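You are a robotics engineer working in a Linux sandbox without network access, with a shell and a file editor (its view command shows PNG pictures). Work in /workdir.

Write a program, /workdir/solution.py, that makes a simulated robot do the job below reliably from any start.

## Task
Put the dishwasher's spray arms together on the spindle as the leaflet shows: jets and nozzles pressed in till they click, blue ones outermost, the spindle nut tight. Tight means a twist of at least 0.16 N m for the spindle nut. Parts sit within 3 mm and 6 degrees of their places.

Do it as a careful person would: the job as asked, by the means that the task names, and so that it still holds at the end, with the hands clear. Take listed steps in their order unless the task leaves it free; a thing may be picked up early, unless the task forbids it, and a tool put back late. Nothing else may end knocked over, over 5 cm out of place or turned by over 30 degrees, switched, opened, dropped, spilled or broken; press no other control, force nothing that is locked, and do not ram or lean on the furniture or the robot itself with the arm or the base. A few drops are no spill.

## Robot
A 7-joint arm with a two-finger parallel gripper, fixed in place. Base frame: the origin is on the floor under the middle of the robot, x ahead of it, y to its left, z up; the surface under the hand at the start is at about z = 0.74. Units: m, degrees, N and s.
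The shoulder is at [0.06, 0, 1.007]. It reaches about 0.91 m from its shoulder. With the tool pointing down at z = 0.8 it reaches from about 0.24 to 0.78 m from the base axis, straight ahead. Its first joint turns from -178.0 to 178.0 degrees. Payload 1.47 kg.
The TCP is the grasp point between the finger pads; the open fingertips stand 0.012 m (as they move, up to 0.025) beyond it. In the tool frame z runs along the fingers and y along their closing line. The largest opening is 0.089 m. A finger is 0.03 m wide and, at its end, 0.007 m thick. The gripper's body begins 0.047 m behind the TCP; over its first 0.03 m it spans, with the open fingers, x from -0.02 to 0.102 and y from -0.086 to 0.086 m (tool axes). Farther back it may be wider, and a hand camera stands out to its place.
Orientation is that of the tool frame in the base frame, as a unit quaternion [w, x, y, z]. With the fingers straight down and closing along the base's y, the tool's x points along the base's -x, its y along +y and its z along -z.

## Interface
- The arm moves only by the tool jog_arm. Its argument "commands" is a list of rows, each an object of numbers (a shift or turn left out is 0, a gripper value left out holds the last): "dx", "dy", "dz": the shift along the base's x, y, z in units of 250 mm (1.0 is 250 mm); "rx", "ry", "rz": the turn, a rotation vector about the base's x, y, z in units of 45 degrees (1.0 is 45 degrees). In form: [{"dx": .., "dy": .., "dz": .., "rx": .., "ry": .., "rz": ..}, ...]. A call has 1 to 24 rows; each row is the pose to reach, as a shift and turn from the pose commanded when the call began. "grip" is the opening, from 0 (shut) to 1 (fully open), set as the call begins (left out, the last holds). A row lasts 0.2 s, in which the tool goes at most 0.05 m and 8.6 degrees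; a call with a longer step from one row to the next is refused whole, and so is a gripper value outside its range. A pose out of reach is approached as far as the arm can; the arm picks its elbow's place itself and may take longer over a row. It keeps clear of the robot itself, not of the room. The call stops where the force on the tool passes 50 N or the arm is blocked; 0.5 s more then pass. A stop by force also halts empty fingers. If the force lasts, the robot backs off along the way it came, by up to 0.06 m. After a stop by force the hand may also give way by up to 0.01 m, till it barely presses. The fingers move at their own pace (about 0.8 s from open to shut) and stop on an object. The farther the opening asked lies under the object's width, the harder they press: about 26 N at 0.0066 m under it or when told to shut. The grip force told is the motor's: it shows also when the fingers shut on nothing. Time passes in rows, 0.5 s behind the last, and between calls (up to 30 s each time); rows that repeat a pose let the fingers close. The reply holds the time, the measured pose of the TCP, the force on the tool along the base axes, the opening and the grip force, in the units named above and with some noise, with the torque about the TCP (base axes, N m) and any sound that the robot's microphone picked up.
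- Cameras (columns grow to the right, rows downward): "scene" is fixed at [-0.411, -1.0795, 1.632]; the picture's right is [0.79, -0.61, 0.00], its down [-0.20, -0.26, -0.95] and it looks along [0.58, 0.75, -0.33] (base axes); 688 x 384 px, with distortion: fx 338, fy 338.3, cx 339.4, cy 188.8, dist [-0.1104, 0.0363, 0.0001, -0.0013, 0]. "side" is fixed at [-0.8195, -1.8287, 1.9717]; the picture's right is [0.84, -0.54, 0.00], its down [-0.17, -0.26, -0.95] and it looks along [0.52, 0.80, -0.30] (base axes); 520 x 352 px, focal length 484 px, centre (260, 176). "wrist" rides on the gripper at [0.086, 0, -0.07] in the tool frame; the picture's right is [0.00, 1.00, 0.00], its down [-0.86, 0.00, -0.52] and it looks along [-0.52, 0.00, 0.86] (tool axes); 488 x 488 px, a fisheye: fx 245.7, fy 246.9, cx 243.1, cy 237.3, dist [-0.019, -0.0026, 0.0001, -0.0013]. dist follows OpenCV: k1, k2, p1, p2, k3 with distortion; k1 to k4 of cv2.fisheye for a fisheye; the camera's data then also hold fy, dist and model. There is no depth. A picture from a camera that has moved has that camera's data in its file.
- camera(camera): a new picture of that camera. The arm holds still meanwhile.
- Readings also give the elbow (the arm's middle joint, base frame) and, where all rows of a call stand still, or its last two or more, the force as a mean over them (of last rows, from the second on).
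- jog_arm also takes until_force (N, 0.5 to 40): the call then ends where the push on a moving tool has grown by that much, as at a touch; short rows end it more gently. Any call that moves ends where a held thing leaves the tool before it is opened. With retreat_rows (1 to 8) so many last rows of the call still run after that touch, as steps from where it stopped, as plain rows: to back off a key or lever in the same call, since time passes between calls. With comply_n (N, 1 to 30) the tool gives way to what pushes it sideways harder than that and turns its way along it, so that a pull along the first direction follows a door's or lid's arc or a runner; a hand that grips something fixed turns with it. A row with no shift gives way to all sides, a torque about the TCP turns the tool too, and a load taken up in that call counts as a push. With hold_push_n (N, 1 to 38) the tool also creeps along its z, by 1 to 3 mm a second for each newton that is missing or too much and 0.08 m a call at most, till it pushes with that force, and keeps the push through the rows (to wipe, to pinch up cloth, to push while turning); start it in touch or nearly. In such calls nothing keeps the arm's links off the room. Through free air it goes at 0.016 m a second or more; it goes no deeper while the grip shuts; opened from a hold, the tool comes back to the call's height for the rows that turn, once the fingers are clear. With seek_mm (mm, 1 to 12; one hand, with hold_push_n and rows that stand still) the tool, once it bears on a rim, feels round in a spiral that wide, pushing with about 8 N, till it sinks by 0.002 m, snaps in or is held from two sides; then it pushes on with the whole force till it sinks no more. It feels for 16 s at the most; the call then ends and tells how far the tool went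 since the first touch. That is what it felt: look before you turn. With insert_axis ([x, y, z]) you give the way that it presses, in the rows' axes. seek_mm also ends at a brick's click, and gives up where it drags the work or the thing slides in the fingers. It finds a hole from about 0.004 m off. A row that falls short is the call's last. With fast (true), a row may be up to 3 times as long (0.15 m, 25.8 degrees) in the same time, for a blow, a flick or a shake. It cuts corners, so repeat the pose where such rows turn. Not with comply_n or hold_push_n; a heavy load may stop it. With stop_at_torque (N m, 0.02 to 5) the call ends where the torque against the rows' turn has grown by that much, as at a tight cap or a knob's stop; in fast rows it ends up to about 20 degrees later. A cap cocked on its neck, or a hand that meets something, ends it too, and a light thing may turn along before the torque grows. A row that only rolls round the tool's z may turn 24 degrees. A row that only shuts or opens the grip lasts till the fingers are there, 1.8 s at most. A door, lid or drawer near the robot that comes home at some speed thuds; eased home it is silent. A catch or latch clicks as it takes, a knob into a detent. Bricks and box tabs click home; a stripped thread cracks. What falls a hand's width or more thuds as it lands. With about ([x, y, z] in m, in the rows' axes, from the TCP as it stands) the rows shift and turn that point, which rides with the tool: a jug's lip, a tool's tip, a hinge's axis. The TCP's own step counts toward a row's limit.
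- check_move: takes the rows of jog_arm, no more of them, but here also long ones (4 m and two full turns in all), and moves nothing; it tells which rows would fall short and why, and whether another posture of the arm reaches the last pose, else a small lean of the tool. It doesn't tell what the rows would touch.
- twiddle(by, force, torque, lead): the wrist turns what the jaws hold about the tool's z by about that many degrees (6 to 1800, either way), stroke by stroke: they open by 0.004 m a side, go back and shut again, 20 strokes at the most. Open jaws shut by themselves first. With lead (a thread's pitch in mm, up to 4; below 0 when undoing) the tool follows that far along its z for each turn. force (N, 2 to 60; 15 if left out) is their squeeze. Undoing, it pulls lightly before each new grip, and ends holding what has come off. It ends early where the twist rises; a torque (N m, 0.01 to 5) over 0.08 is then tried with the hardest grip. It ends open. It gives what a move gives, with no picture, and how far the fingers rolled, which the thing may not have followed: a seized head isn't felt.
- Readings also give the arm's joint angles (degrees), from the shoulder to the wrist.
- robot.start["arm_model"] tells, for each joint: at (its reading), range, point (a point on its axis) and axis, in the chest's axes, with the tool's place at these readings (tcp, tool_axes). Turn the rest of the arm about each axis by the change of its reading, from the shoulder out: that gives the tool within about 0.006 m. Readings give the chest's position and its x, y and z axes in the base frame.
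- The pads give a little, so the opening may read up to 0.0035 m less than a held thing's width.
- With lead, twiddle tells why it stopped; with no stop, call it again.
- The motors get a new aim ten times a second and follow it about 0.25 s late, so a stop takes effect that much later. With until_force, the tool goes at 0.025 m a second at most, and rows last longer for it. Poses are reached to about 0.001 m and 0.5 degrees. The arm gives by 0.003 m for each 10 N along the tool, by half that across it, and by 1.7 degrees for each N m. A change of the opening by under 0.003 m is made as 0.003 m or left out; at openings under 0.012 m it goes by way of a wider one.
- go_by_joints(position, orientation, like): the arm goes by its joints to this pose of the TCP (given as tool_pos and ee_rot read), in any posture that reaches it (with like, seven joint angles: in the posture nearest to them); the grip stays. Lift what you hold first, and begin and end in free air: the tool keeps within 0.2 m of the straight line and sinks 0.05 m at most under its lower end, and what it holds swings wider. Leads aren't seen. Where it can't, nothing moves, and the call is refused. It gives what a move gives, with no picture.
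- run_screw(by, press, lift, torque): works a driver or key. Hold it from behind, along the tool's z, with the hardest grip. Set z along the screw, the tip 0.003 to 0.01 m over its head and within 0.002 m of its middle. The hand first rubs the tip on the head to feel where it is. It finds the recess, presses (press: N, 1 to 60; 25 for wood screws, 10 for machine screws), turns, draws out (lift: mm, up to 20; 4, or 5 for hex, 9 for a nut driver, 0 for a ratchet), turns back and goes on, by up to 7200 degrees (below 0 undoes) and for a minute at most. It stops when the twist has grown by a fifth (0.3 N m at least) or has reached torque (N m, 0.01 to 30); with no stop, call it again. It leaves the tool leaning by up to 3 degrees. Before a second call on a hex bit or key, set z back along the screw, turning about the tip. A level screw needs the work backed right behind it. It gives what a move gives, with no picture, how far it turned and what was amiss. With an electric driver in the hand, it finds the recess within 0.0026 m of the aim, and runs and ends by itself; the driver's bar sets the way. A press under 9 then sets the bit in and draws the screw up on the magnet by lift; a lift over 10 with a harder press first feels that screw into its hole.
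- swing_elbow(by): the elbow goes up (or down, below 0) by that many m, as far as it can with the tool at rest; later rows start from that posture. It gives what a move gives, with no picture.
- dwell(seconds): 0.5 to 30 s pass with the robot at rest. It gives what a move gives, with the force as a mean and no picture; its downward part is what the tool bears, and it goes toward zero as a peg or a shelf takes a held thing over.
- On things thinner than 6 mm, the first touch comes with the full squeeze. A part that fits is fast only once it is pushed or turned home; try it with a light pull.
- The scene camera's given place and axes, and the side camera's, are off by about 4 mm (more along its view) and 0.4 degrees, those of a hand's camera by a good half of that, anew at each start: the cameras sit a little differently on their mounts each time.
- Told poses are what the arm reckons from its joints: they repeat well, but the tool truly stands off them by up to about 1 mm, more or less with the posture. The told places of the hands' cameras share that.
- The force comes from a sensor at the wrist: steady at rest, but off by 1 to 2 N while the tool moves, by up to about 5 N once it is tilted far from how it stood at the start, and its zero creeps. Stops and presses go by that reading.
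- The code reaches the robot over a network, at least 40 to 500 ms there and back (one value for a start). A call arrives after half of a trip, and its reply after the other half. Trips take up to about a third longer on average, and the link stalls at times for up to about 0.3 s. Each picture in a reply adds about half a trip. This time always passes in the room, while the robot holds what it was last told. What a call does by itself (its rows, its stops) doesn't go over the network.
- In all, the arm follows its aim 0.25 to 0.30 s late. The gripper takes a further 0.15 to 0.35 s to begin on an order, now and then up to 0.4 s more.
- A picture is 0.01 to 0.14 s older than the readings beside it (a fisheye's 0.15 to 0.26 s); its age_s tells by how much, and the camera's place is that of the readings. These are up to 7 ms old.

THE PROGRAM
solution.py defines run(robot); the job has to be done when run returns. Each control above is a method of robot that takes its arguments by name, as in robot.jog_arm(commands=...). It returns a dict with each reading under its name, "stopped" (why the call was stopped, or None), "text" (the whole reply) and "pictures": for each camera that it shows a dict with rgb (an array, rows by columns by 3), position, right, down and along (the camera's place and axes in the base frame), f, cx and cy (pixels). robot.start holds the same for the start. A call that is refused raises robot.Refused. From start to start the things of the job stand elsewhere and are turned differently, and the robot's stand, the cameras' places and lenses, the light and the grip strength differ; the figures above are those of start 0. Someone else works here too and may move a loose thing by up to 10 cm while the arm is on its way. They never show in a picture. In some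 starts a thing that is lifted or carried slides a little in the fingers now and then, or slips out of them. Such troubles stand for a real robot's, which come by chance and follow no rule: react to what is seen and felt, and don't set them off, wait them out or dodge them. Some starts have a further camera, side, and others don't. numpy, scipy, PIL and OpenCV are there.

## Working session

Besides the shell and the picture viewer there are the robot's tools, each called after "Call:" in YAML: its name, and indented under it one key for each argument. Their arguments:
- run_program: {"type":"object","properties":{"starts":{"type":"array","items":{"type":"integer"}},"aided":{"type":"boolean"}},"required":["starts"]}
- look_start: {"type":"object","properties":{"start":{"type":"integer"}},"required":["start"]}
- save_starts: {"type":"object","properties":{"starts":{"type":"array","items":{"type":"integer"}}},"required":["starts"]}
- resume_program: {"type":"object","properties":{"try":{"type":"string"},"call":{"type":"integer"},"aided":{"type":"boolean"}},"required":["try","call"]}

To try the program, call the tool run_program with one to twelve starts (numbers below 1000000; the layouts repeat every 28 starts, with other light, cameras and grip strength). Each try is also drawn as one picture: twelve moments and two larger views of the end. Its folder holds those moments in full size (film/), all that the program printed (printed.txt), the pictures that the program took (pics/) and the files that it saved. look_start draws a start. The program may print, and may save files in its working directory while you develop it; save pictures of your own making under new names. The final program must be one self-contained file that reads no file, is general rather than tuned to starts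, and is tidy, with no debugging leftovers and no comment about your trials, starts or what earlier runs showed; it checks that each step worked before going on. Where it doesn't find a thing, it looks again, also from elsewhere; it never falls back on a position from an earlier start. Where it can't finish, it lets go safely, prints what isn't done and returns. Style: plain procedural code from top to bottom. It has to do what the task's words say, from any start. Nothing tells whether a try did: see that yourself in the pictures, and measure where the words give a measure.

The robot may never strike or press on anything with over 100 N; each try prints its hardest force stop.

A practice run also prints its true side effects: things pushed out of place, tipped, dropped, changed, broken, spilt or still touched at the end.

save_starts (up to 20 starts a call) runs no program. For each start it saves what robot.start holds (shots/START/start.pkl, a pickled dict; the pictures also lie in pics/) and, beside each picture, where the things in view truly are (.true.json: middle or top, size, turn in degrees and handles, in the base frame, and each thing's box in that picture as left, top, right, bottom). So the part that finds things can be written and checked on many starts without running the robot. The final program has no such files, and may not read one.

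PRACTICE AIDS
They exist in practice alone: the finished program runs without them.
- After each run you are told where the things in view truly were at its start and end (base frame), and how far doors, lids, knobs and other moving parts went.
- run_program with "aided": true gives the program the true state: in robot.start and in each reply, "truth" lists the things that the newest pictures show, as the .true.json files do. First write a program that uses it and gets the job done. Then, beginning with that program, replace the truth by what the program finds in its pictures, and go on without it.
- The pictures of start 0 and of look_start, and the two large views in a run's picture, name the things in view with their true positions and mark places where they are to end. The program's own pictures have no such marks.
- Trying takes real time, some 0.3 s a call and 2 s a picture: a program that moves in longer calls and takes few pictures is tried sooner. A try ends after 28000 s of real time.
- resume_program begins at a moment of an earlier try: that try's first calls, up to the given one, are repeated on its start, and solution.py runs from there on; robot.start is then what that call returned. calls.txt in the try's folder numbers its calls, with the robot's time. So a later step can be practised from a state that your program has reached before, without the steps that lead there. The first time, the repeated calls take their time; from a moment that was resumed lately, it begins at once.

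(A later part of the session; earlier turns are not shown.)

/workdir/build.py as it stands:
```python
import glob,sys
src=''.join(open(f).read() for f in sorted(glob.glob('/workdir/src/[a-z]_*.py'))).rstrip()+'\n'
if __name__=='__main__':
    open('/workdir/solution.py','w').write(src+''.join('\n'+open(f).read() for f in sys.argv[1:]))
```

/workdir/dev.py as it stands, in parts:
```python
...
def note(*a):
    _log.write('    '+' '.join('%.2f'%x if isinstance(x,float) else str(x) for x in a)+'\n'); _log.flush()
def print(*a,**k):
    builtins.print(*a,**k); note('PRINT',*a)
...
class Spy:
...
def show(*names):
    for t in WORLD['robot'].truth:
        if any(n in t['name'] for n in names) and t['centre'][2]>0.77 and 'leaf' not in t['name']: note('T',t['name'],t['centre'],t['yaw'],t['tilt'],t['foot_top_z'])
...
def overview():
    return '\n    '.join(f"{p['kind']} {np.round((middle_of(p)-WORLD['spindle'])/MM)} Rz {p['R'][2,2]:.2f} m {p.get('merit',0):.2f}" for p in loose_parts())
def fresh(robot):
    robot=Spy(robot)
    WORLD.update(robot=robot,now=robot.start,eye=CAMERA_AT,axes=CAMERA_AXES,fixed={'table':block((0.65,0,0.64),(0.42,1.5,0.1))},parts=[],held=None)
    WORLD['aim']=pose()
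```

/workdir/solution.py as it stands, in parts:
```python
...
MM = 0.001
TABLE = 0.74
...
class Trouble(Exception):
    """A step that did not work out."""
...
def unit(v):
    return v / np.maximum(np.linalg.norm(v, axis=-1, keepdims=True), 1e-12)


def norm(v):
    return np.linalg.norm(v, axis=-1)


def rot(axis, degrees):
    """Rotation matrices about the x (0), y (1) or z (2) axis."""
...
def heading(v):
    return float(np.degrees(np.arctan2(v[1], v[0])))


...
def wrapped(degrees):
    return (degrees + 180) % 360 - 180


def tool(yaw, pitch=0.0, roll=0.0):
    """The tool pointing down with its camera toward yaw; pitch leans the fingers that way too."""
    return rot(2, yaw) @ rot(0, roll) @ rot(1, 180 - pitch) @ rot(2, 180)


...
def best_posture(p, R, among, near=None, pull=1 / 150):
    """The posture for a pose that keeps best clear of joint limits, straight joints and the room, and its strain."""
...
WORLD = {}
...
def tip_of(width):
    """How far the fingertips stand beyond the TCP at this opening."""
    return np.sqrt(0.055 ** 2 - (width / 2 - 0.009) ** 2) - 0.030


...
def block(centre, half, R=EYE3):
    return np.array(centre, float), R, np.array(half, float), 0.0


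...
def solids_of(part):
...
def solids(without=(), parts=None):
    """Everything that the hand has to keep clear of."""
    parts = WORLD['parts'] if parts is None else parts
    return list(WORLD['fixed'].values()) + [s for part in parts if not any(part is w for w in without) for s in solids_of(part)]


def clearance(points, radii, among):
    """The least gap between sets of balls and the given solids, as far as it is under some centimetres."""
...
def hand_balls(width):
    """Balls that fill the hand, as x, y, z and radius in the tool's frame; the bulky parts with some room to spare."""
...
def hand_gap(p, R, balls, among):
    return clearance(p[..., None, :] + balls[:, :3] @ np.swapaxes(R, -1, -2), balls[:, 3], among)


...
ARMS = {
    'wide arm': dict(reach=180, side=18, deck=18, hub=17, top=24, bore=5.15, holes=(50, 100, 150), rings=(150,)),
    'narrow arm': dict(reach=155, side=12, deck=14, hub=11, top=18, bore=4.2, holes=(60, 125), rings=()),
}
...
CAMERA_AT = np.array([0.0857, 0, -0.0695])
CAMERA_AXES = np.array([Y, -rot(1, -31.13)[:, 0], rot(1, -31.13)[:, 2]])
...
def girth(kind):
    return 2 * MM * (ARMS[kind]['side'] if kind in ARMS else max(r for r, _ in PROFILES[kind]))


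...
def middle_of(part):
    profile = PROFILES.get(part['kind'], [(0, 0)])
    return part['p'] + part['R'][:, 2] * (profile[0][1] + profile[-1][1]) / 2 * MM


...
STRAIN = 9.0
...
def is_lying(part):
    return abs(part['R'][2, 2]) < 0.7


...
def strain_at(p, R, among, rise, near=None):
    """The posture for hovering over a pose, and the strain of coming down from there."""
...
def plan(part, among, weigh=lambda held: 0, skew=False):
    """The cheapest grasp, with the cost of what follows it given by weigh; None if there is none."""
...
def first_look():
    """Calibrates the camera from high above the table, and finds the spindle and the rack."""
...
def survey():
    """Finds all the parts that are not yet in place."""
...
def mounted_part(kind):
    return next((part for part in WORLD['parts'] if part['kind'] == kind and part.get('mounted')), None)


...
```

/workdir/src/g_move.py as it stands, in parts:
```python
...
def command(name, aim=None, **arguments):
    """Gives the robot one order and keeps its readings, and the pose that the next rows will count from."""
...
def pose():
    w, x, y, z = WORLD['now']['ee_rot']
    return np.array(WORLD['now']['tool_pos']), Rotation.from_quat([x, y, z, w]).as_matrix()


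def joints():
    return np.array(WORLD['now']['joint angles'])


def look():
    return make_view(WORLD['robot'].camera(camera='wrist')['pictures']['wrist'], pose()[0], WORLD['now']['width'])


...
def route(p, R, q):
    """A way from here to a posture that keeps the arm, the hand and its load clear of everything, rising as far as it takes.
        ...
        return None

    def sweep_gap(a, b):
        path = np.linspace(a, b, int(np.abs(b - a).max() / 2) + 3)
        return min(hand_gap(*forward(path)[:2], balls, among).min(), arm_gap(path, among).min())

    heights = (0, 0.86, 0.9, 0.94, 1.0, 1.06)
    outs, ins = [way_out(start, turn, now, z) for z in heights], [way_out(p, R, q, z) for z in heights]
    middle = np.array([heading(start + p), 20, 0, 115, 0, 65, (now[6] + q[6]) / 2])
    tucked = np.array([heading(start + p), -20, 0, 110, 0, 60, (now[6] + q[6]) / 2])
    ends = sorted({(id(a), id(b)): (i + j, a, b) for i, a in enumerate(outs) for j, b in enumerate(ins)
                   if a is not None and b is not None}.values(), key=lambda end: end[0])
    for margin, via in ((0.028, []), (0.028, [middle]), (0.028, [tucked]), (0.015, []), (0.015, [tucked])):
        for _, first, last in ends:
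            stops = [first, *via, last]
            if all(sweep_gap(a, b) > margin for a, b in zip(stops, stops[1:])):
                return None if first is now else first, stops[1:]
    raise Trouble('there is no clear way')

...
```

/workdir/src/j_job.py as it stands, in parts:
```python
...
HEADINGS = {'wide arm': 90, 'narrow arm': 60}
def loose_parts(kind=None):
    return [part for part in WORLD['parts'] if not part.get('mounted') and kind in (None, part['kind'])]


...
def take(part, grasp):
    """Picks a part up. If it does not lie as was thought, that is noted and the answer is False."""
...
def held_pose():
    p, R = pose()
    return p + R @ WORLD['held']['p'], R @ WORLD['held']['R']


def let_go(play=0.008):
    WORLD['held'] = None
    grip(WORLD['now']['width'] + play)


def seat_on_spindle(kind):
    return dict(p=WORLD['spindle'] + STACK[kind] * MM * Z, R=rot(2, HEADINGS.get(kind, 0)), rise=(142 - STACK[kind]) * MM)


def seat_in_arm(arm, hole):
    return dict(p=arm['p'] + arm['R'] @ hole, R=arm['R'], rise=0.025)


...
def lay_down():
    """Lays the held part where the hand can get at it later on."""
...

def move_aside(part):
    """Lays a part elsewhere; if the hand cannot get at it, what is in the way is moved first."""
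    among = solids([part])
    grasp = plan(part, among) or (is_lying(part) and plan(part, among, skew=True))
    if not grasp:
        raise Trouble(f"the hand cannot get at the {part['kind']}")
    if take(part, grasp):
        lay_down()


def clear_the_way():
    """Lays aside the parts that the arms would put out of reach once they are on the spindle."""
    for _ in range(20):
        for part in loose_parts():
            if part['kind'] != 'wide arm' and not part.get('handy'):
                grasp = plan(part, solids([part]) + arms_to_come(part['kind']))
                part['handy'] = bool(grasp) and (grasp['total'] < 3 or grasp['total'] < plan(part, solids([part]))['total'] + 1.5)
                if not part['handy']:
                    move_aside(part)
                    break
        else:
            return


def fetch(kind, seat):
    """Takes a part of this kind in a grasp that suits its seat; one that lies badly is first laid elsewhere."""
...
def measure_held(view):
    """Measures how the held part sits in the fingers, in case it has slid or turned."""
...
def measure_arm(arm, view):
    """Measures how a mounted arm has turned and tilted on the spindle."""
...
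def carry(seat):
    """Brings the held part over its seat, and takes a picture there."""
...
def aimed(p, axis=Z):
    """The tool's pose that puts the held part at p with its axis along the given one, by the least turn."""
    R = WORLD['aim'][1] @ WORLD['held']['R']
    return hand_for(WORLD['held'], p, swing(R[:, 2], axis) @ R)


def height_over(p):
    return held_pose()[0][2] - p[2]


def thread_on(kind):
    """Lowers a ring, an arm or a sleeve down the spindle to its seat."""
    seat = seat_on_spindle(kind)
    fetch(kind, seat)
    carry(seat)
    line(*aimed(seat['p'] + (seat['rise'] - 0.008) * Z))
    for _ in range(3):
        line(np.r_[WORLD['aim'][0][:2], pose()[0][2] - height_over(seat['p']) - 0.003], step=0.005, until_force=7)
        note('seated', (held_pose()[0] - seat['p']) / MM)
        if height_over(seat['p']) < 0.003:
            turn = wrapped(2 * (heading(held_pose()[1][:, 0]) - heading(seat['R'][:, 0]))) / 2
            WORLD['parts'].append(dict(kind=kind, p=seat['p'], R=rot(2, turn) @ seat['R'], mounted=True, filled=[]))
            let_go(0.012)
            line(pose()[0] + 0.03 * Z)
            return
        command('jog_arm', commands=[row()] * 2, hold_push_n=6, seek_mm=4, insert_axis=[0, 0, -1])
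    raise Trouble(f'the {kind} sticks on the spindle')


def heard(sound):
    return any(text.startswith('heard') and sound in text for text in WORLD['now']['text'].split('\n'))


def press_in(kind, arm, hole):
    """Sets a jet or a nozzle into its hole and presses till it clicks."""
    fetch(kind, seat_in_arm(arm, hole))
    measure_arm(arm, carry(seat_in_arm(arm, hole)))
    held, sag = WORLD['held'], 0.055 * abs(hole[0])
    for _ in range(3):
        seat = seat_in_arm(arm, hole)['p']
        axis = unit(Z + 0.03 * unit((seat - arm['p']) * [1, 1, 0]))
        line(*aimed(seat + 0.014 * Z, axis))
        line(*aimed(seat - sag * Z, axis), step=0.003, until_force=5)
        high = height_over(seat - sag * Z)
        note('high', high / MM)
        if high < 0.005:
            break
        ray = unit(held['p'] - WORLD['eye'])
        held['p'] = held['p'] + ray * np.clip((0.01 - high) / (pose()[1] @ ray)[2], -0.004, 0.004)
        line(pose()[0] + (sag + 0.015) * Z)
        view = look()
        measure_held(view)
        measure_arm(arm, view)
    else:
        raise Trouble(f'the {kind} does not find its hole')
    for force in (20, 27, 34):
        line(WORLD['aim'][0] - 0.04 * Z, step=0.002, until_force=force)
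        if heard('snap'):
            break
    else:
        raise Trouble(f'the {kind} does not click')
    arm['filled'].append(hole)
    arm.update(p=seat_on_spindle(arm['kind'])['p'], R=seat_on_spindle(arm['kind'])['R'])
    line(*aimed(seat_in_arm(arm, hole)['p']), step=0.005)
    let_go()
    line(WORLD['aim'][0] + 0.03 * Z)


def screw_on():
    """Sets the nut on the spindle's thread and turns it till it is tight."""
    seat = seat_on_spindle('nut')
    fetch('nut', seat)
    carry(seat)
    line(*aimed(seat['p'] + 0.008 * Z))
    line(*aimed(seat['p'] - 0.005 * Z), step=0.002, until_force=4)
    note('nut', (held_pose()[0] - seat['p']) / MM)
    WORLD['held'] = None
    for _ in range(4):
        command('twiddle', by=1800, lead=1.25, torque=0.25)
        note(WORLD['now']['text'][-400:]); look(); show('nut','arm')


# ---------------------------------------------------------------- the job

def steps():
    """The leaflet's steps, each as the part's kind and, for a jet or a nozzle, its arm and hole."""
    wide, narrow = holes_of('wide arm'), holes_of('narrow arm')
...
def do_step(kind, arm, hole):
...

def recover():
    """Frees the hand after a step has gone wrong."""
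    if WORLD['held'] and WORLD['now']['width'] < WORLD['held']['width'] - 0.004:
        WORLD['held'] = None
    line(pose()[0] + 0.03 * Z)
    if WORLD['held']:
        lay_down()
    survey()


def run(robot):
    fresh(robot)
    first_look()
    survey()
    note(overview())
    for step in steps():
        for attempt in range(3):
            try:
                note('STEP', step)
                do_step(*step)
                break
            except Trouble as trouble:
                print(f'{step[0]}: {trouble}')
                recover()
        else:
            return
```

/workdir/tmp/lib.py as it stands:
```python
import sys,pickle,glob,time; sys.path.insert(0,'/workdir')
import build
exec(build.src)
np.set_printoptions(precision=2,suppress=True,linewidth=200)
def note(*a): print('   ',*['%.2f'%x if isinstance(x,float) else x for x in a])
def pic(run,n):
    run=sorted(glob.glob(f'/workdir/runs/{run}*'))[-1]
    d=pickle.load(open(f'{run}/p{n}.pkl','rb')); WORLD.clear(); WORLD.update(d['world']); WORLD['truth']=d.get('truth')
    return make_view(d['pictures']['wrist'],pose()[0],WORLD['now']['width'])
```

```bash
cd /workdir && python3 - <<'EOF'
s=open('src/g_move.py').read()
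s=s.replace('''    middle = np.array([heading(start + p), 20, 0, 115, 0, 65, (now[6] + q[6]) / 2])
    tucked = np.array([heading(start + p), -20, 0, 110, 0, 60, (now[6] + q[6]) / 2])
''','''    middle, tucked = (np.array([heading(start + p), lean, 0, 105 - lean, 0, 70, (now[6] + q[6]) / 2]) for lean in (15, -15))
''')
open('src/g_move.py','w').write(s)

s=open('src/j_job.py').read()
i=s.index('def move_aside(part):'); j=s.index('def clear_the_way():')
s=s[:i]+'''def turn_arm(arm, to):
    """Takes a mounted arm by one end and turns it on the spindle to a heading."""
    by, axle = wrapped(2 * (to - heading(arm['R'][:, 0]))) / 2, np.r_[arm['p'][:2], 0]
    turns_by, width = rot(2, np.linspace(0, by, int(abs(by) / 8) + 2)), girth(arm['kind'])
    among, ways = solids([arm]), []
    for x, yaw, pitch in itertools.product((0.08, -0.08, 0.11, -0.11, 0.135, -0.135), (0, 180), (0, 20)):
        R = tool(heading(arm['R'][:, 0]) + yaw, pitch)
        p = arm['p'] + arm['R'] @ [x, 0, 0.006] - R[:, 2] * tip_of(width)
        path, facings = axle + turns_by @ (p - axle), turns_by @ R
        if min(hand_gap(path + z * Z, facings, hand_balls(width + 0.016), among).min() for z in (0, 0.02, 0.04)) > 0.004:
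            q, strain = strain_at(p, R, among, 0.04, joints())
            end, last = best_posture(path[-1], facings[-1], among, q, 1 / 10)
            if q is not None and last < STRAIN and norm(end - q) < 30 + 1.5 * abs(by):
                ways.append((max(strain, last) + pitch / 20, path, facings, q))
    if not ways:
        raise Trouble(f"the hand cannot turn the {arm['kind']}")
    _, path, facings, q = min(ways, key=lambda way: way[0])
    grip(width + 0.016)
    travel(path[0] + 0.04 * Z, facings[0], q)
    if line(path[0], step=0.005, until_force=5) or abs(grip(width - 0.002) - width) > 0.003:
        raise Trouble(f"the {arm['kind']} could not be taken")
    for p, R in zip(path[1:], facings[1:]):
        line(p, R)
    arm['R'] = turns_by[-1] @ arm['R']
    grip(width + 0.016)
    line(path[-1] + 0.04 * Z)


def any_grasp(part, among):
    return plan(part, among) or (is_lying(part) and plan(part, among, skew=True))


def move_aside(part):
    """Lays a part elsewhere; if the hand cannot get at it, what is in the way is moved or turned first."""
    grasp = any_grasp(part, solids([part]))
    if not grasp:
        arms = [arm for arm in map(mounted_part, ARMS) if arm]
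        if arms and any_grasp(part, solids([part, *arms])):
            clear = heading(middle_of(part) - WORLD['spindle']) + 90
            for arm in arms[::-1]:
                turn_arm(arm, clear)
            grasp = any_grasp(part, solids([part]))
    if not grasp:
        gaps = [(clearance(middle_of(part)[None], 0, solids_of(other)), other) for other in loose_parts() if other is not part]
        near = [other for gap, other in sorted(gaps, key=lambda pair: pair[0]) if gap < 0.05]
        for other in sorted(near, key=lambda other: not any_grasp(part, solids([part, other]))):
            grasp = any_grasp(other, solids([other]))
            if grasp:
                part = other
                break
        else:
            raise Trouble(f"the hand cannot get at the {part['kind']}")
    if take(part, grasp):
        lay_down()


def square_arms():
    """Turns the mounted arms to the headings that the leaflet shows."""
    for arm in filter(None, map(mounted_part, ARMS)):
        if abs(wrapped(2 * (heading(arm['R'][:, 0]) - HEADINGS[arm['kind']]))) > 8:
            turn_arm(arm, HEADINGS[arm['kind']])


'''+s[j:]
s=s.replace('''        if not grasp:
            move_aside(parts[0])
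        elif take(part, grasp):''','''        if not grasp:
            move_aside(parts[0])
            square_arms()
        elif take(part, grasp):''')
i=s.index('def press_in(kind'); j=s.index('def screw_on')
s=s[:i]+'''def press_in(kind, arm, hole):
    """Sets a jet or a nozzle into its hole and presses till it clicks. The arm tips a little under that push."""
    fetch(kind, seat_in_arm(arm, hole))
    view, sag = carry(seat_in_arm(arm, hole)), 0.06 * abs(hole[0])
    for farther in (0, 0, 1.5, -1.5, 3, -3):
        measure_arm(arm, view)
        outward = arm['R'][:, 0] * np.sign(hole[0])
        sight = unit((held_pose()[0] - view['eye']) * [1, 1, 0])
        seat, axis = seat_in_arm(arm, hole)['p'] + 0.4 * MM * outward + farther * MM * sight, unit(Z + 0.03 * outward)
        line(*aimed(seat + 0.016 * Z, axis))
        line(*aimed(seat - (sag + 0.008) * Z, axis), step=0.003, until_force=9)
        note('high', height_over(seat - sag * Z) / MM)
        if heard('snap') or height_over(seat - sag * Z) < 0.007:
            break
        line(pose()[0] + (sag + 0.015) * Z)
        view = look()
        measure_held(view)
    else:
        raise Trouble(f'the {kind} does not find its hole')
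    for force in (20, 27, 34):
        if not heard('snap'):
            line(WORLD['aim'][0] - 0.04 * Z, step=0.002, until_force=force)
    if not heard('snap'):
        raise Trouble(f'the {kind} does not click')
    arm['filled'].append(hole)
    turn = round((heading(arm['R'][:, 0]) - HEADINGS[arm['kind']]) / 180) * 180
    arm.update(p=seat_on_spindle(arm['kind'])['p'], R=rot(2, HEADINGS[arm['kind']] + turn))
    line(*aimed(seat_in_arm(arm, hole)['p']), step=0.005)
    let_go()
    line(WORLD['aim'][0] + 0.03 * Z)


'''+s[j:]
s=s.replace('''            turn = wrapped(2 * (heading(held_pose()[1][:, 0]) - heading(seat['R'][:, 0]))) / 2
''','''            turn = wrapped(2 * (heading(held_pose()[1][:, 0]) - heading(seat['R'][:, 0]))) / 2
''')
i=s.index('def screw_on'); j=s.index('# ---------------------------------------------------------------- the job')
s=s[:i]+'''def screw_on():
    """Sets the nut on the spindle's thread and turns it till it is tight."""
    seat = seat_on_spindle('nut')
    fetch('nut', seat)
    carry(seat)
    line(*aimed(seat['p'] + 0.008 * Z))
    line(*aimed(seat['p'] - 0.008 * Z), step=0.002, until_force=4)
    note('nut', (held_pose()[0] - seat['p']) / MM)
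    look(); show('nut','arm')
    WORLD['held'] = None
    for by in (360, 1080, 1800, 1800, 720):
        command('twiddle', by=by, lead=1.25, torque=0.25)
        look(); show('nut','arm')
    line(pose()[0] + 0.05 * Z)
    look(); show('nut','arm')


'''+s[j:]
i=s.index('def recover():')
s=s[:i]+'''def recover():
    """Frees the hand after a step has gone wrong, and looks at everything anew."""
    command('dwell', seconds=1)
    if WORLD['held'] and WORLD['now']['width'] < WORLD['held']['width'] - 0.004:
        WORLD['held'] = None
    if pose()[0][2] < TABLE + 0.17:
        line(pose()[0] + 0.03 * Z)
    if WORLD['held']:
        lay_down()
    survey()
    note(overview())


def run(robot):
    WORLD.update(robot=robot, now=robot.start, eye=CAMERA_AT, axes=CAMERA_AXES, parts=[], held=None,
                 fixed={'table': block((0.65, 0, TABLE - 0.1), (0.42, 1.5, 0.1))})
    WORLD['aim'] = pose()
    first_look()
    survey()
    note(overview())
    for step in steps():
        for attempt in range(4):
            try:
                if attempt:
                    recover()
                note('STEP', step)
                do_step(*step)
                break
            except Trouble as trouble:
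                print(f'{step[0]}: {trouble}')
        else:
            return
'''
open('src/j_job.py','w').write(s)
d=open('dev.py').read()
d=d[:d.index('def fresh(robot)')]+'''_run=run
def run(robot):
    import os
    note('cwd',os.getcwd()); _run(Spy(robot))
'''
open('dev.py','w').write(d)
open('short.py','w').write('''
_steps=steps
def steps():
    s=_steps()
    return [s[0],s[1],s[8],s[9],s[10],s[13],s[14]]
def clear_the_way(): pass
''')
EOF
python3 build.py dev.py short.py && python3 -c "import ast;ast.parse(open('solution.py').read())" && cat > tmp/t20.py <<'EOF'
exec(open('/workdir/tmp/lib.py').read())
v=pic('019_start9',429)
# test turn_arm planning with stubbed motion
calls=[]
def grip(w): return w
def travel(p,R,q): 
    t=time.time(); r=route(p,R,q); print('travel',p,q,r,time.time()-t)
def line(p,R=None,**k): print('line',p); return False
WORLD['held']=None
for kind,to in (('narrow arm',0),('wide arm',0),('wide arm',150),('narrow arm',66),('wide arm',85),('wide arm',30)):
    v=pic('019_start9',429); WORLD['held']=None
    t=time.time()
    try: turn_arm(mounted_part(kind),to)
    except Trouble as e: print(e)
    print(kind,to,time.time()-t)
EOF
python3 tmp/t20.py | grep -v ^line
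```

```text
travel [ 0.69 -0.04  0.9 ] [ -9.6   35.07   8.86  78.92  -5.54  66.43 -60.  ] (array([ -30.22,   39.41,   52.39,  121.55, -127.98,   98.87,  138.  ]), [array([ -9.44,  37.14,  12.19,  50.02,  -7.34,  93.43, -60.  ])]) 0.3618190288543701
narrow arm 0 0.6635355949401855
the hand cannot turn the wide arm
wide arm 0 0.17729973793029785
travel [0.65 0.04 0.85] [ -0.42  33.44  13.77  91.27 -30.53  63.84 117.  ] (array([ -30.74,   28.25,   52.39,  121.58, -121.07,   90.86,  135.  ]), [array([  0.66,  30.12,  12.93,  88.59, -28.  ,  68.92, 114.  ])]) 0.28539323806762695
wide arm 150 0.4378995895385742
travel [ 0.69 -0.04  0.9 ] [ -9.6   35.07   8.86  78.92  -5.54  66.43 -60.  ] (array([ -30.22,   39.41,   52.39,  121.55, -127.98,   98.87,  138.  ]), [array([ -9.44,  37.14,  12.19,  50.02,  -7.34,  93.43, -60.  ])]) 0.36176419258117676
narrow arm 66 0.5923328399658203
the hand cannot turn the wide arm
wide arm 85 0.08698010444641113
the hand cannot turn the wide arm
wide arm 30 0.13621115684509277
```

```bash
cd /workdir && python3 - <<'EOF'
s=open('src/j_job.py').read()
i=s.index('def turn_arm(arm, to):'); j=s.index('    _, path, facings, q = min(ways')
s=s[:i]+'''def turn_arm(arm, headings):
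    """Takes a mounted arm by one end and turns it on the spindle, to the first of these headings that the hand can manage."""
    axle, width, end = np.r_[arm['p'][:2], 0], girth(arm['kind']), (ARMS[arm['kind']]['reach'] - 20) * MM
    among, ways = solids([arm]), []
    for to in headings:
        by = wrapped(2 * (to - heading(arm['R'][:, 0]))) / 2
        sweep = rot(2, np.linspace(0, by, int(abs(by) / 8) + 2))
        for x, yaw, pitch in itertools.product((0.08, -0.08, 0.11, -0.11, end, -end), (0, 180), (0, 25, -10)):
            R = tool(heading(arm['R'][:, 0]) + yaw, pitch)
            p = arm['p'] + arm['R'] @ [x, 0, 0.008] - R[:, 2] * tip_of(width)
            path, facings = axle + sweep @ (p - axle), sweep @ R
            if min(hand_gap(path + z * Z, facings, hand_balls(width + 0.016), among).min() for z in (0, 0.02, 0.04)) > 0.003:
                q, strain = strain_at(p, R, among, 0.04, joints())
                final, last = best_posture(path[-1], facings[-1], among, q, 1 / 10)
                if q is not None and last < STRAIN and norm(final - q) < 30 + 1.5 * abs(by):
                    ways.append((max(strain, last) + abs(pitch) / 20 - 10 * abs(x), path, facings, q))
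        if ways:
            break
    else:
        raise Trouble(f"the hand cannot turn the {arm['kind']}")
'''+s[j:]
s=s.replace("arm['R'] = turns_by[-1] @ arm['R']","arm['R'] = sweep[-1] @ arm['R']")
s=s.replace('''            clear = heading(middle_of(part) - WORLD['spindle']) + 90
            for arm in arms[::-1]:
                turn_arm(arm, clear)
''','''            bearing = heading(middle_of(part) - WORLD['spindle'])
            for arm in arms[::-1]:
                if abs(wrapped(2 * (heading(arm['R'][:, 0]) - bearing))) < 100:
                    turn_arm(arm, bearing + np.array([90, 60, -60, 45, -45]))
''')
s=s.replace("turn_arm(arm, HEADINGS[arm['kind']])","turn_arm(arm, [HEADINGS[arm['kind']]])")
open('src/j_job.py','w').write(s)
EOF
sed -i 's/turn_arm(mounted_part(kind),to)/turn_arm(mounted_part(kind),[to])/' tmp/t20.py; python3 tmp/t20.py | grep -v ^line | cut -c1-120; python3 build.py dev.py short.py
```

```text
travel [ 0.58 -0.22  0.91] [-28.69  21.75   6.61  98.91  -2.84  59.51 -81.  ] (array([ -30.74,   28.25,   52.39,  121.58
narrow arm 0 0.7955749034881592
the hand cannot turn the wide arm
wide arm 0 0.15810799598693848
travel [0.65 0.06 0.86] [ -8.87  30.83  17.23  94.85 -10.56  55.92 102.  ] (array([ -30.74,   28.25,   52.39,  121.58, -
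wide arm 150 0.32745814323425293
travel [0.72 0.01 0.91] [ -7.59  42.01  13.79  67.84  -9.7   71.23 126.  ] (array([ -19.49,   15.08,   38.12,  119.77, -
narrow arm 66 0.3270862102508545
travel [0.65 0.06 0.86] [ -3.27  31.97  15.29  92.6  -20.8   59.83 -69.  ] (array([ -30.22,   39.41,   52.39,  121.55, -
wide arm 85 0.4861576557159424
the hand cannot turn the wide arm
wide arm 30 0.12635183334350586
```

Call:
run_program:
  starts: [0,2,5,6,7,9]
  aided: true

```text
start 0: the program ran to its end; ended at 501 s after 275 calls; force stops 0; side effects: sa wash is still touched; sa rinse is still touched; sa nozzle3 is still touched; picture: runs/021_start0/film.png
truly, at the start (base frame, m): bearing ring middle [0.459, -0.454, 0.745], turned 16.0 degrees; wide wash arm middle [0.519, -0.226, 0.752], turned -89.0 degrees; spacer sleeve middle [0.407, -0.228, 0.752], turned 156.0 degrees; narrow rinse arm middle [0.717, -0.284, 0.749], turned -93.0 degrees; blue drive jet middle [0.664, -0.11, 0.749], turned -27.0 degrees; grey wash jet middle [0.583, -0.058, 0.749], turned -177.0 degrees; grey wash jet middle [0.664, 0.171, 0.749], turned 47.0 degrees; grey wash jet middle [0.445, 0.002, 0.749], turned 37.0 degrees; grey wash jet middle [0.819, 0.11, 0.749], turned 9.0 degrees; brass rinse nozzle middle [0.623, -0.298, 0.747], turned -172.0 degrees; brass rinse nozzle middle [0.591, 0.185, 0.747], turned -63.0 degrees; brass rinse nozzle middle [0.578, -0.003, 0.747], turned 42.0 degrees; spindle nut middle [0.631, -0.366, 0.749], turned 73.0 degrees
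truly, at the end (base frame, m): bearing ring middle [0.65, -0.206, 0.78], turned 33.0 degrees; wide wash arm middle [0.649, -0.205, 0.797], turned -102.0 degrees; spacer sleeve middle [0.65, -0.205, 0.821], turned 156.0 degrees; narrow rinse arm middle [0.65, -0.205, 0.843], turned -145.0 degrees; blue drive jet middle [0.775, -0.266, 0.749], turned -157.0 degrees; brass rinse nozzle middle [0.853, -0.033, 0.747], turned -65.0 degrees; brass rinse nozzle middle [0.699, -0.17, 0.848], turned 94.0 degrees; spindle nut middle [0.631, -0.366, 0.749], turned 73.0 degrees; spray arm leaflet middle [0.907, -0.316, 0.873], turned -91.0 degrees
ring: the ring is no longer where it was
nozzle: the nozzle does not click
nozzle: the narrow arm does not stand as it was left
nozzle: the nozzle does not click
nozzle: the nozzle does not click

start 2: the program ran to its end; ended at 629 s after 428 calls; force stops 0; side effects: none; picture: runs/021_start2/film.png
truly, at the start (base frame, m): bearing ring middle [0.609, -0.318, 0.745], turned 7.0 degrees; wide wash arm middle [0.525, -0.176, 0.752], turned 93.0 degrees; spacer sleeve middle [0.575, -0.412, 0.752], turned 128.0 degrees; narrow rinse arm middle [0.777, -0.149, 0.749], turned -85.0 degrees; blue drive jet middle [0.33, -0.102, 0.749], turned 102.0 degrees; grey wash jet middle [0.407, -0.008, 0.749], turned 81.0 degrees; grey wash jet middle [0.401, -0.073, 0.749], turned -145.0 degrees; grey wash jet middle [0.463, 0.067, 0.749], turned 47.0 degrees; grey wash jet middle [0.674, 0.188, 0.749], turned -139.0 degrees; blue drive jet middle [0.708, -0.124, 0.749], turned 125.0 degrees; brass rinse nozzle middle [0.615, -0.072, 0.747], turned -145.0 degrees; brass rinse nozzle middle [0.626, -0.123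, 0.747], turned -1.0 degrees; brass rinse nozzle middle [0.704, -0.05, 0.747], turned -22.0 degrees; brass rinse nozzle middle [0.649, -0.054, 0.747], turned 84.0 degrees; spindle nut middle [0.752, -0.412, 0.749], turned -150.0 degrees
truly, at the end (base frame, m): bearing ring middle [0.65, -0.206, 0.78], turned 33.0 degrees; wide wash arm middle [0.651, -0.205, 0.797], turned 89.0 degrees; spacer sleeve middle [0.65, -0.205, 0.821], turned 135.0 degrees; narrow rinse arm middle [0.65, -0.205, 0.842], turned 145.0 degrees; blue drive jet middle [0.33, -0.102, 0.749], turned 102.0 degrees; grey wash jet middle [0.407, -0.008, 0.749], turned 81.0 degrees; grey wash jet middle [0.401, -0.073, 0.749], turned -145.0 degrees; grey wash jet middle [0.463, 0.067, 0.749], turned 47.0 degrees; brass rinse nozzle middle [0.699, -0.239, 0.849], turned 86.0 degrees; brass rinse nozzle middle [0.499, -0.083, 0.748], turned 120.0 degrees; spindle nut middle [0.752, -0.412, 0.749], turned -150.0 degrees; red knob middle [0.55, 0.285, 0.754], turned -90.0 degrees; spray arm leaflet middle [0.914, -0.205, 0.873], turned -90.0 degrees
nozzle: no nozzle could be taken
nozzle: no nozzle could be taken
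nozzle: no nozzle could be taken
nozzle: no nozzle could be taken

start 5: the program ran to its end; ended at 375 s after 217 calls; force stops 0; side effects: sa nozzle1 is still touched; picture: runs/021_start5/film.png
truly, at the start (base frame, m): bearing ring middle [0.551, -0.264, 0.745], turned -126.0 degrees; wide wash arm middle [0.487, -0.146, 0.752], turned -14.0 degrees; spacer sleeve middle [0.4, -0.255, 0.752], turned -4.0 degrees; narrow rinse arm middle [0.749, -0.173, 0.749], turned 82.0 degrees; blue drive jet middle [0.717, 0.054, 0.749], turned 123.0 degrees; grey wash jet middle [0.549, -0.014, 0.749], turned 168.0 degrees; grey wash jet middle [0.576, 0.036, 0.749], turned -2.0 degrees; grey wash jet middle [0.794, 0.258, 0.749], turned 3.0 degrees; grey wash jet middle [0.632, -0.01, 0.749], turned 56.0 degrees; blue drive jet middle [0.874, 0.175, 0.749], turned 46.0 degrees; brass rinse nozzle middle [0.464, 0.169, 0.747], turned 154.0 degrees; brass rinse nozzle middle [0.599, 0.097, 0.747], turned 37.0 degrees; brass rinse nozzle middle [0.677, -0.037, 0.747], turned 47.0 degrees; brass rinse nozzle middle [0.647, 0.219, 0.747], turned -162.0 degrees; spindle nut middle [0.662, -0.296, 0.749], turned 178.0 degrees
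truly, at the end (base frame, m): bearing ring middle [0.65, -0.105, 0.78], turned -91.0 degrees; wide wash arm middle [0.65, -0.105, 0.797], turned 90.0 degrees; spacer sleeve middle [0.65, -0.105, 0.821], turned 32.0 degrees; narrow rinse arm middle [0.65, -0.105, 0.842], turned 62.0 degrees; grey wash jet middle [0.549, -0.014, 0.749], turned 168.0 degrees; grey wash jet middle [0.576, 0.036, 0.749], turned -2.0 degrees; brass rinse nozzle middle [0.678, -0.052, 0.849], turned 134.0 degrees; brass rinse nozzle middle [0.593, -0.215, 0.862], turned -97.0 degrees; spindle nut middle [0.662, -0.296, 0.749], turned 178.0 degrees; spray arm leaflet middle [0.917, -0.098, 0.873], turned -90.0 degrees
narrow arm: the narrow arm is no longer where it was
nozzle: the nozzle does not click
nozzle: the arm fell short of its aim
nozzle: the nozzle does not click
nozzle: the arm fell short of its aim

start 6: the program crashed; ended at 8 s after 5 calls; force stops 0; side effects: none; picture: runs/021_start6/film.png
truly, at the start (base frame, m): bearing ring middle [0.792, -0.043, 0.745], turned -18.0 degrees; wide wash arm middle [0.415, 0.111, 0.752], turned -112.0 degrees; spacer sleeve middle [0.683, -0.027, 0.752], turned 166.0 degrees; narrow rinse arm middle [0.728, 0.17, 0.749], turned -90.0 degrees; blue drive jet middle [0.425, 0.318, 0.749], turned 106.0 degrees; grey wash jet middle [0.628, 0.549, 0.749], turned 168.0 degrees; grey wash jet middle [0.371, 0.445, 0.749], turned -178.0 degrees; grey wash jet middle [0.568, 0.17, 0.749], turned 136.0 degrees; grey wash jet middle [0.645, 0.305, 0.749], turned -177.0 degrees; blue drive jet middle [0.507, 0.515, 0.749], turned -112.0 degrees; brass rinse nozzle middle [0.572, 0.371, 0.747], turned 97.0 degrees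; brass rinse nozzle middle [0.548, 0.263, 0.747], turned -164.0 degrees; brass rinse nozzle middle [0.613, 0.384, 0.747], turned 87.0 degrees; brass rinse nozzle middle [0.567, 0.557, 0.747], turned -50.0 degrees; spindle nut middle [0.578, 0.098, 0.749], turned 126.0 degrees
truly, at the end (base frame, m): bearing ring middle [0.792, -0.043, 0.745], turned -18.0 degrees; wide wash arm middle [0.415, 0.111, 0.752], turned -112.0 degrees; spacer sleeve middle [0.683, -0.027, 0.752], turned 166.0 degrees; narrow rinse arm middle [0.728, 0.17, 0.749], turned -90.0 degrees; blue drive jet middle [0.425, 0.318, 0.749], turned 106.0 degrees; grey wash jet middle [0.628, 0.549, 0.749], turned 168.0 degrees; grey wash jet middle [0.371, 0.445, 0.749], turned -178.0 degrees; grey wash jet middle [0.568, 0.17, 0.749], turned 136.0 degrees; grey wash jet middle [0.645, 0.305, 0.749], turned -177.0 degrees; blue drive jet middle [0.507, 0.515, 0.749], turned -112.0 degrees; brass rinse nozzle middle [0.572, 0.371, 0.747], turned 97.0 degrees; brass rinse nozzle middle [0.548, 0.263, 0.747], turned -164.0 degrees; brass rinse nozzle middle [0.613, 0.384, 0.747], turned 87.0 degrees; brass rinse nozzle middle [0.567, 0.557, 0.747], turned -50.0 degrees; spindle nut middle [0.578, 0.098, 0.749], turned 126.0 degrees; axle rod middle [0.504, -0.435, 0.757], turned -90.0 degrees
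Traceback (most recent call last):
  File "solution.py", line 1471, in run
    note('cwd',os.getcwd()); _run(Spy(robot))
                             ~~~~^^^^^^^^^^^^
  File "solution.py", line 1411, in run
    first_look()
    ~~~~~~~~~~^^
  File "solution.py", line 953, in first_look
    map_fixtures([make_view(*picture) for picture in pictures])
    ~~~~~~~~~~~~^^^^^^^^^^^^^^^^^^^^^^^^^^^^^^^^^^^^^^^^^^^^^^^
  File "solution.py", line 903, in map_fixtures
    rack = locate('rack', views, (0.45, -0.4), (0.85, 0.6), range(-8, 9, 2), ())
  File "solution.py", line 895, in locate
    raise Trouble(f'the {model or kind} is not to be seen')
<run_path>.Trouble: the rack is not to be seen

start 7: the program ran to its end; ended at 416 s after 222 calls; force stops 0; side effects: sa nozzle2 is still touched; picture: runs/021_start7/film.png
truly, at the start (base frame, m): bearing ring middle [0.705, -0.278, 0.745], turned 98.0 degrees; wide wash arm middle [0.603, -0.186, 0.752], turned -92.0 degrees; spacer sleeve middle [0.562, -0.409, 0.752], turned -74.0 degrees; narrow rinse arm middle [0.81, -0.155, 0.749], turned -90.0 degrees; blue drive jet middle [0.516, 0.212, 0.749], turned 160.0 degrees; grey wash jet middle [0.695, 0.193, 0.749], turned -45.0 degrees; grey wash jet middle [0.703, -0.021, 0.749], turned 165.0 degrees; grey wash jet middle [0.897, 0.095, 0.749], turned 6.0 degrees; grey wash jet middle [0.676, -0.065, 0.749], turned -133.0 degrees; blue drive jet middle [0.693, -0.224, 0.749], turned -36.0 degrees; brass rinse nozzle middle [0.702, 0.238, 0.747], turned 139.0 degrees; brass rinse nozzle middle [0.535, 0.088, 0.747], turned 40.0 degrees; brass rinse nozzle middle [0.517, -0.084, 0.747], turned -120.0 degrees; spindle nut middle [0.48, -0.176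, 0.749], turned 86.0 degrees; red knob middle [0.6, 0.335, 0.754], turned -90.0 degrees; lock collar middle [0.6, 0.415, 0.749], turned -90.0 degrees
truly, at the end (base frame, m): wide wash arm middle [0.7, -0.155, 0.797], turned -89.0 degrees; spacer sleeve middle [0.7, -0.155, 0.821], turned -38.0 degrees; narrow rinse arm middle [0.7, -0.155, 0.842], turned -113.0 degrees; brass rinse nozzle middle [0.657, -0.275, 0.871], turned 133.0 degrees; brass rinse nozzle middle [0.724, -0.1, 0.849], turned 132.0 degrees; spindle nut middle [0.48, -0.176, 0.749], turned 86.0 degrees; spray arm leaflet middle [0.953, -0.207, 0.873], turned -87.0 degrees
wide arm: the wide arm cannot be brought to its place in this grasp
nozzle: the nozzle does not click
nozzle: the arm fell short of its aim
nozzle: the nozzle does not click
nozzle: the arm fell short of its aim

start 9: the program ran to its end; ended at 630 s after 263 calls; force stops 0; side effects: none; picture: runs/021_start9/film.png
truly, at the start (base frame, m): bearing ring middle [0.615, -0.245, 0.745], turned -171.0 degrees; wide wash arm middle [0.52, -0.249, 0.752], turned -94.0 degrees; spacer sleeve middle [0.577, -0.482, 0.752], turned 136.0 degrees; narrow rinse arm middle [0.728, -0.167, 0.749], turned -111.0 degrees; blue drive jet middle [0.769, 0.059, 0.749], turned 64.0 degrees; grey wash jet middle [0.414, 0.109, 0.749], turned 29.0 degrees; grey wash jet middle [0.81, 0.136, 0.749], turned -40.0 degrees; grey wash jet middle [0.409, 0.038, 0.749], turned 51.0 degrees; grey wash jet middle [0.594, -0.016, 0.749], turned -99.0 degrees; blue drive jet middle [0.662, 0.317, 0.749], turned -141.0 degrees; brass rinse nozzle middle [0.692, 0.257, 0.747], turned 175.0 degrees; brass rinse nozzle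 middle [0.576, 0.058, 0.747], turned 16.0 degrees; spindle nut middle [0.66, -0.405, 0.749], turned 13.0 degrees; red knob middle [0.55, 0.385, 0.754], turned -90.0 degrees; lock collar middle [0.55, 0.465, 0.749], turned -90.0 degrees; portion ring middle [0.64, 0.385, 0.746], turned -90.0 degrees
truly, at the end (base frame, m): bearing ring middle [0.651, -0.105, 0.78], turned -134.0 degrees; wide wash arm middle [0.651, -0.105, 0.797], turned -89.0 degrees; spacer sleeve middle [0.65, -0.105, 0.821], turned -170.0 degrees; narrow rinse arm middle [0.651, -0.105, 0.842], turned -121.0 degrees; blue drive jet middle [0.769, 0.059, 0.749], turned 64.0 degrees; grey wash jet middle [0.414, 0.109, 0.749], turned 29.0 degrees; grey wash jet middle [0.81, 0.136, 0.749], turned -40.0 degrees; grey wash jet middle [0.409, 0.038, 0.749], turned 51.0 degrees; grey wash jet middle [0.594, -0.016, 0.749], turned -99.0 degrees; blue drive jet middle [0.662, 0.317, 0.749], turned -141.0 degrees; brass rinse nozzle middle [0.862, 0.154, 0.747], turned -50.0 degrees; brass rinse nozzle middle [0.587, -0.213, 0.848], turned -98.0 degrees; brass rinse nozzle middle [0.681, -0.053, 0.849], turned 129.0 degrees; spindle nut middle [0.65, -0.105, 0.861], turned 49.0 degrees; spray arm leaflet middle [0.914, -0.105, 0.873], turned -90.0 degrees
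nozzle: the nozzle does not click
nozzle: the narrow arm does not stand as it was left
```

```bash
cd /workdir && head -1 runs/021_start9/log.txt; cut -c1-420 runs/021_start9/log.txt | grep -v "scan<survey" | awk '/STEP \(.nut/{f=1} f' | grep -v "T wide\|T narrow"
```

```text
    cwd /workdir/runs/021_start9
    STEP ('nut', None, None)
    TAKE nut [ 660.77 -404.41  748.82] axis [0. 0. 1.] tool [-0.   -0.09 -1.  ] total 0.82 False
218 392s grip<take<move_aside  [ 579.4 -230.2  890.6] e[-1.8  0.9 -3.3] F[0.3, 0.1, 0.6] w46.4  
219 394s line<travel<take  [ 577.5 -229.1  996.9] e[-1.9  1.1 -3.1] F[0.3, 0.1, 0.5] w46.4  
220 396s by_joints<travel<take  [ 583.7 -269.9  890.4] e[ 0.4 -0.  -0.3] F[0.2, 0.2, 0.1] w46.4   q[ -45.   47.    6.   67.   31.   92. -123.]
221 397s by_joints<travel<take  [ 649.1 -396.5  860.6] e[-0.2 -0.3  0.6] F[0.3, -0.1, 0.5] w46.4   q[ -29.   56.   -7.   51.    2.   70. -124.]
222 399s line<travel<take  [ 660.9 -403.1  825.6] e[ 0.1  0.1 -0.9] F[0.0, 0.2, 0.8] w46.4  
223 PIC look<take<move_aside cpu 44
224 402s line<take<move_aside  [ 659.8 -402.8  801.3] e[-0.1  0.  -0.2] F[-0.2, 0.3, 0.5] w46.4  
225 404s line<take<move_aside {'until_force': 5} [ 660.4 -402.7  766.4] e[ 0.5  0.1 -0.1] F[0.3, 0.2, 0.5] w46.4  
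226 PIC look<take<move_aside cpu 45
    beside 0.68 [-0.07 -0.16 -0.41] 0.00
227 406s grip<take<move_aside  [ 660.4 -402.8  766.7] e[0.5 0.  0.2] F[0.1, 0.2, 0.6] w31.2  
228 408s line<take<move_aside  [ 659.9 -402.7  796.9] e[-0.   0.1  0.4] F[0.4, 0.6, 0.4] w31.2  
229 410s line<travel<lay_down  [ 660.4 -403.1  860.7] e[ 0.5 -0.4  0.7] F[0.3, 0.1, 0.1] w31.2  
230 413s by_joints<travel<lay_down  [ 500.1 -322.9  859.9] e[ 0.1  0.5 -0.1] F[0.0, 0.1, 0.7] w31.2   q[ -28.   20.   -7.  111.   -3.   47. -123.]
231 414s line<travel<lay_down  [ 499.5 -323.7  802.4] e[-0.5 -0.3  0.3] F[0.2, 0.1, 0.3] w31.2  
232 PIC look<lay_down<move_aside cpu 46
233 418s line<lay_down<move_aside {'until_force': 5} [ 500.3 -323.9  766.7] e[ 0.3 -0.5  0.6] F[0.3, 0.0, 0.6] w31.2  
234 419s grip<let_go<lay_down  [ 500.1 -323.8  766.7] e[ 0.1 -0.4  0.6] F[0.1, 0.1, 0.5] w43.2  
235 420s line<lay_down<move_aside  [ 500.  -323.8  806.7] e[-0.1  0.  -0. ] F[0.1, -0.1, 0.6] w43.2  
    TAKE nut [ 500.25 -325.32  748.61] axis [ 0. -0.  1.] tool [ 0.  0. -1.] total 0.09 False
236 423s grip<take<fetch  [ 500.1 -323.9  806.9] e[ 0.  -0.1  0.2] F[0.3, 0.1, 0.6] w46.0  
237 424s line<travel<take  [ 500.1 -324.   860.4] e[-0.  -0.1  0.4] F[0.2, 0.0, 0.6] w46.0  
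238 427s by_joints<travel<take  [ 500.9 -325.2  825.2] e[ 0.6  0.1 -0.1] F[0.2, -0.1, 0.3] w46.0   q[-22.  26. -15. 109.   9.  47. -43.]
239 PIC look<take<fetch cpu 47
240 429s line<take<fetch  [ 501.8 -325.6  800.4] e[0.1 0.2 0.1] F[0.1, 0.2, 0.5] w46.0  
241 431s line<take<fetch {'until_force': 5} [ 501.7 -326.   766. ] e[-0.  -0.2  0.7] F[0.2, -0.2, 0.6] w46.0  
242 PIC look<take<fetch cpu 47
    beside 0.56 [ 0.17 -0.19  0.33] 0.00
243 434s grip<take<fetch  [ 501.9 -326.3  766.1] e[ 0.2 -0.5  0.8] F[0.1, -0.2, 0.6] w31.2  
244 435s line<take<fetch  [ 502.1 -325.6  795.3] e[0.4 0.2 0. ] F[0.0, -0.3, 0.3] w31.2  
245 438s line<travel<carry  [ 502.4 -325.1  859.4] e[ 0.3  0.5 -0.6] F[0.0, -0.2, 0.3] w31.2  
246 439s by_joints<travel<carry  [ 649.7 -104.  1059.7] e[-0.2  0.9 -0.3] F[0.3, 0.0, 0.5] w31.2   q[ -5.  26.  -7.  66.   3.  87. -48.]
247 441s line<travel<carry  [ 649.9 -104.9  907.1] e[-0.  -0.  -0.7] F[0.1, 0.0, 0.3] w31.2  
248 PIC look<carry<screw_on cpu 47
    held nut [0.49 0.26 0.13 0.16 0.2 ] [-0.11 -0.02 -0.06] [-0.04  0.68 -0.  ] at [-0.22 -0.02 25.7 ] [  -0.78   -0.06 -100.  ]
    true-est (tool) [-1.1  0.4  0.4] tilt true 0 est 0.4
249 443s line<screw_on<run  [ 650.3 -105.   897.6] e[ 0.  -0.3 -0.1] F[0.1, 0.0, 0.3] w31.2  
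250 445s line<screw_on<run {'until_force': 4} [ 651.1 -104.1  885.2] e[0.8 0.6 3.5] F[0.3, 0.3, 0.6] w31.2 stopped in row 9: touch; the commanded pose now lies on the row's line, as far along as the tool got 
    nut [ 0.85  0.5  -4.5 ]
251 PIC look<screw_on<run cpu 48
    T spindle nut [0.65, -0.105, 0.868] 49.00 0 [0.859, 0.877]
252 465s screw_on<run<run {'by': 360, 'lead': 1.25, 'torque': 0.25} [ 650.2 -105.2  884.3] e F[0.3, 0.3, 0.6] w46.0  ['fingers rolled: 360.0', 'strokes: 3']
253 PIC look<screw_on<run cpu 48
    T spindle nut [0.65, -0.105, 0.867] 49.00 0 [0.858, 0.876]
254 530s screw_on<run<run {'by': 1080, 'lead': 1.25, 'torque': 0.25} [ 649.9 -105.1  881.8] e F[0.0, 0.0, 0.6] w46.0  ['fingers rolled: 950.0', 'strokes: 6']
255 PIC look<screw_on<run cpu 48
    T spindle nut [0.65, -0.105, 0.864] 179.00 0 [0.855, 0.873]
256 602s screw_on<run<run {'by': 1800, 'lead': 1.25, 'torque': 0.25} [ 649.6 -104.   880. ] e F[-0.1, 0.1, 0.9] w46.0 the twist at the wrist rose to the torque asked for ['fingers rolled: 825.0', 'strokes: 7']
257 PIC look<screw_on<run cpu 48
    T spindle nut [0.65, -0.105, 0.861] 52.00 0 [0.852, 0.87]
258 616s screw_on<run<run {'by': 1800, 'lead': 1.25, 'torque': 0.25} [ 649.6 -103.7  880.1] e F[0.0, 0.4, 0.7] w47.2 the twist at the wrist rose to the torque asked for ['fingers rolled: 1.0', 'strokes: 2']
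259 PIC look<screw_on<run cpu 48
    T spindle nut [0.65, -0.105, 0.861] 49.00 0 [0.852, 0.87]
260 628s screw_on<run<run {'by': 720, 'lead': 1.25, 'torque': 0.25} [ 650.  -103.2  879.9] e F[-0.1, 0.4, 0.9] w47.2 the twist at the wrist rose to the torque asked for ['fingers rolled: 0.0', 'strokes: 2']
261 PIC look<screw_on<run cpu 48
    T spindle nut [0.65, -0.105, 0.861] 49.00 0 [0.852, 0.87]
262 630s line<screw_on<run  [ 649.5 -103.5  930.5] e[-0.5 -0.3  0.6] F[0.0, 0.3, 0.5] w47.2  
263 PIC look<screw_on<run cpu 48
    T spindle nut [0.65, -0.105, 0.861] 49.00 0 [0.852, 0.87]
```

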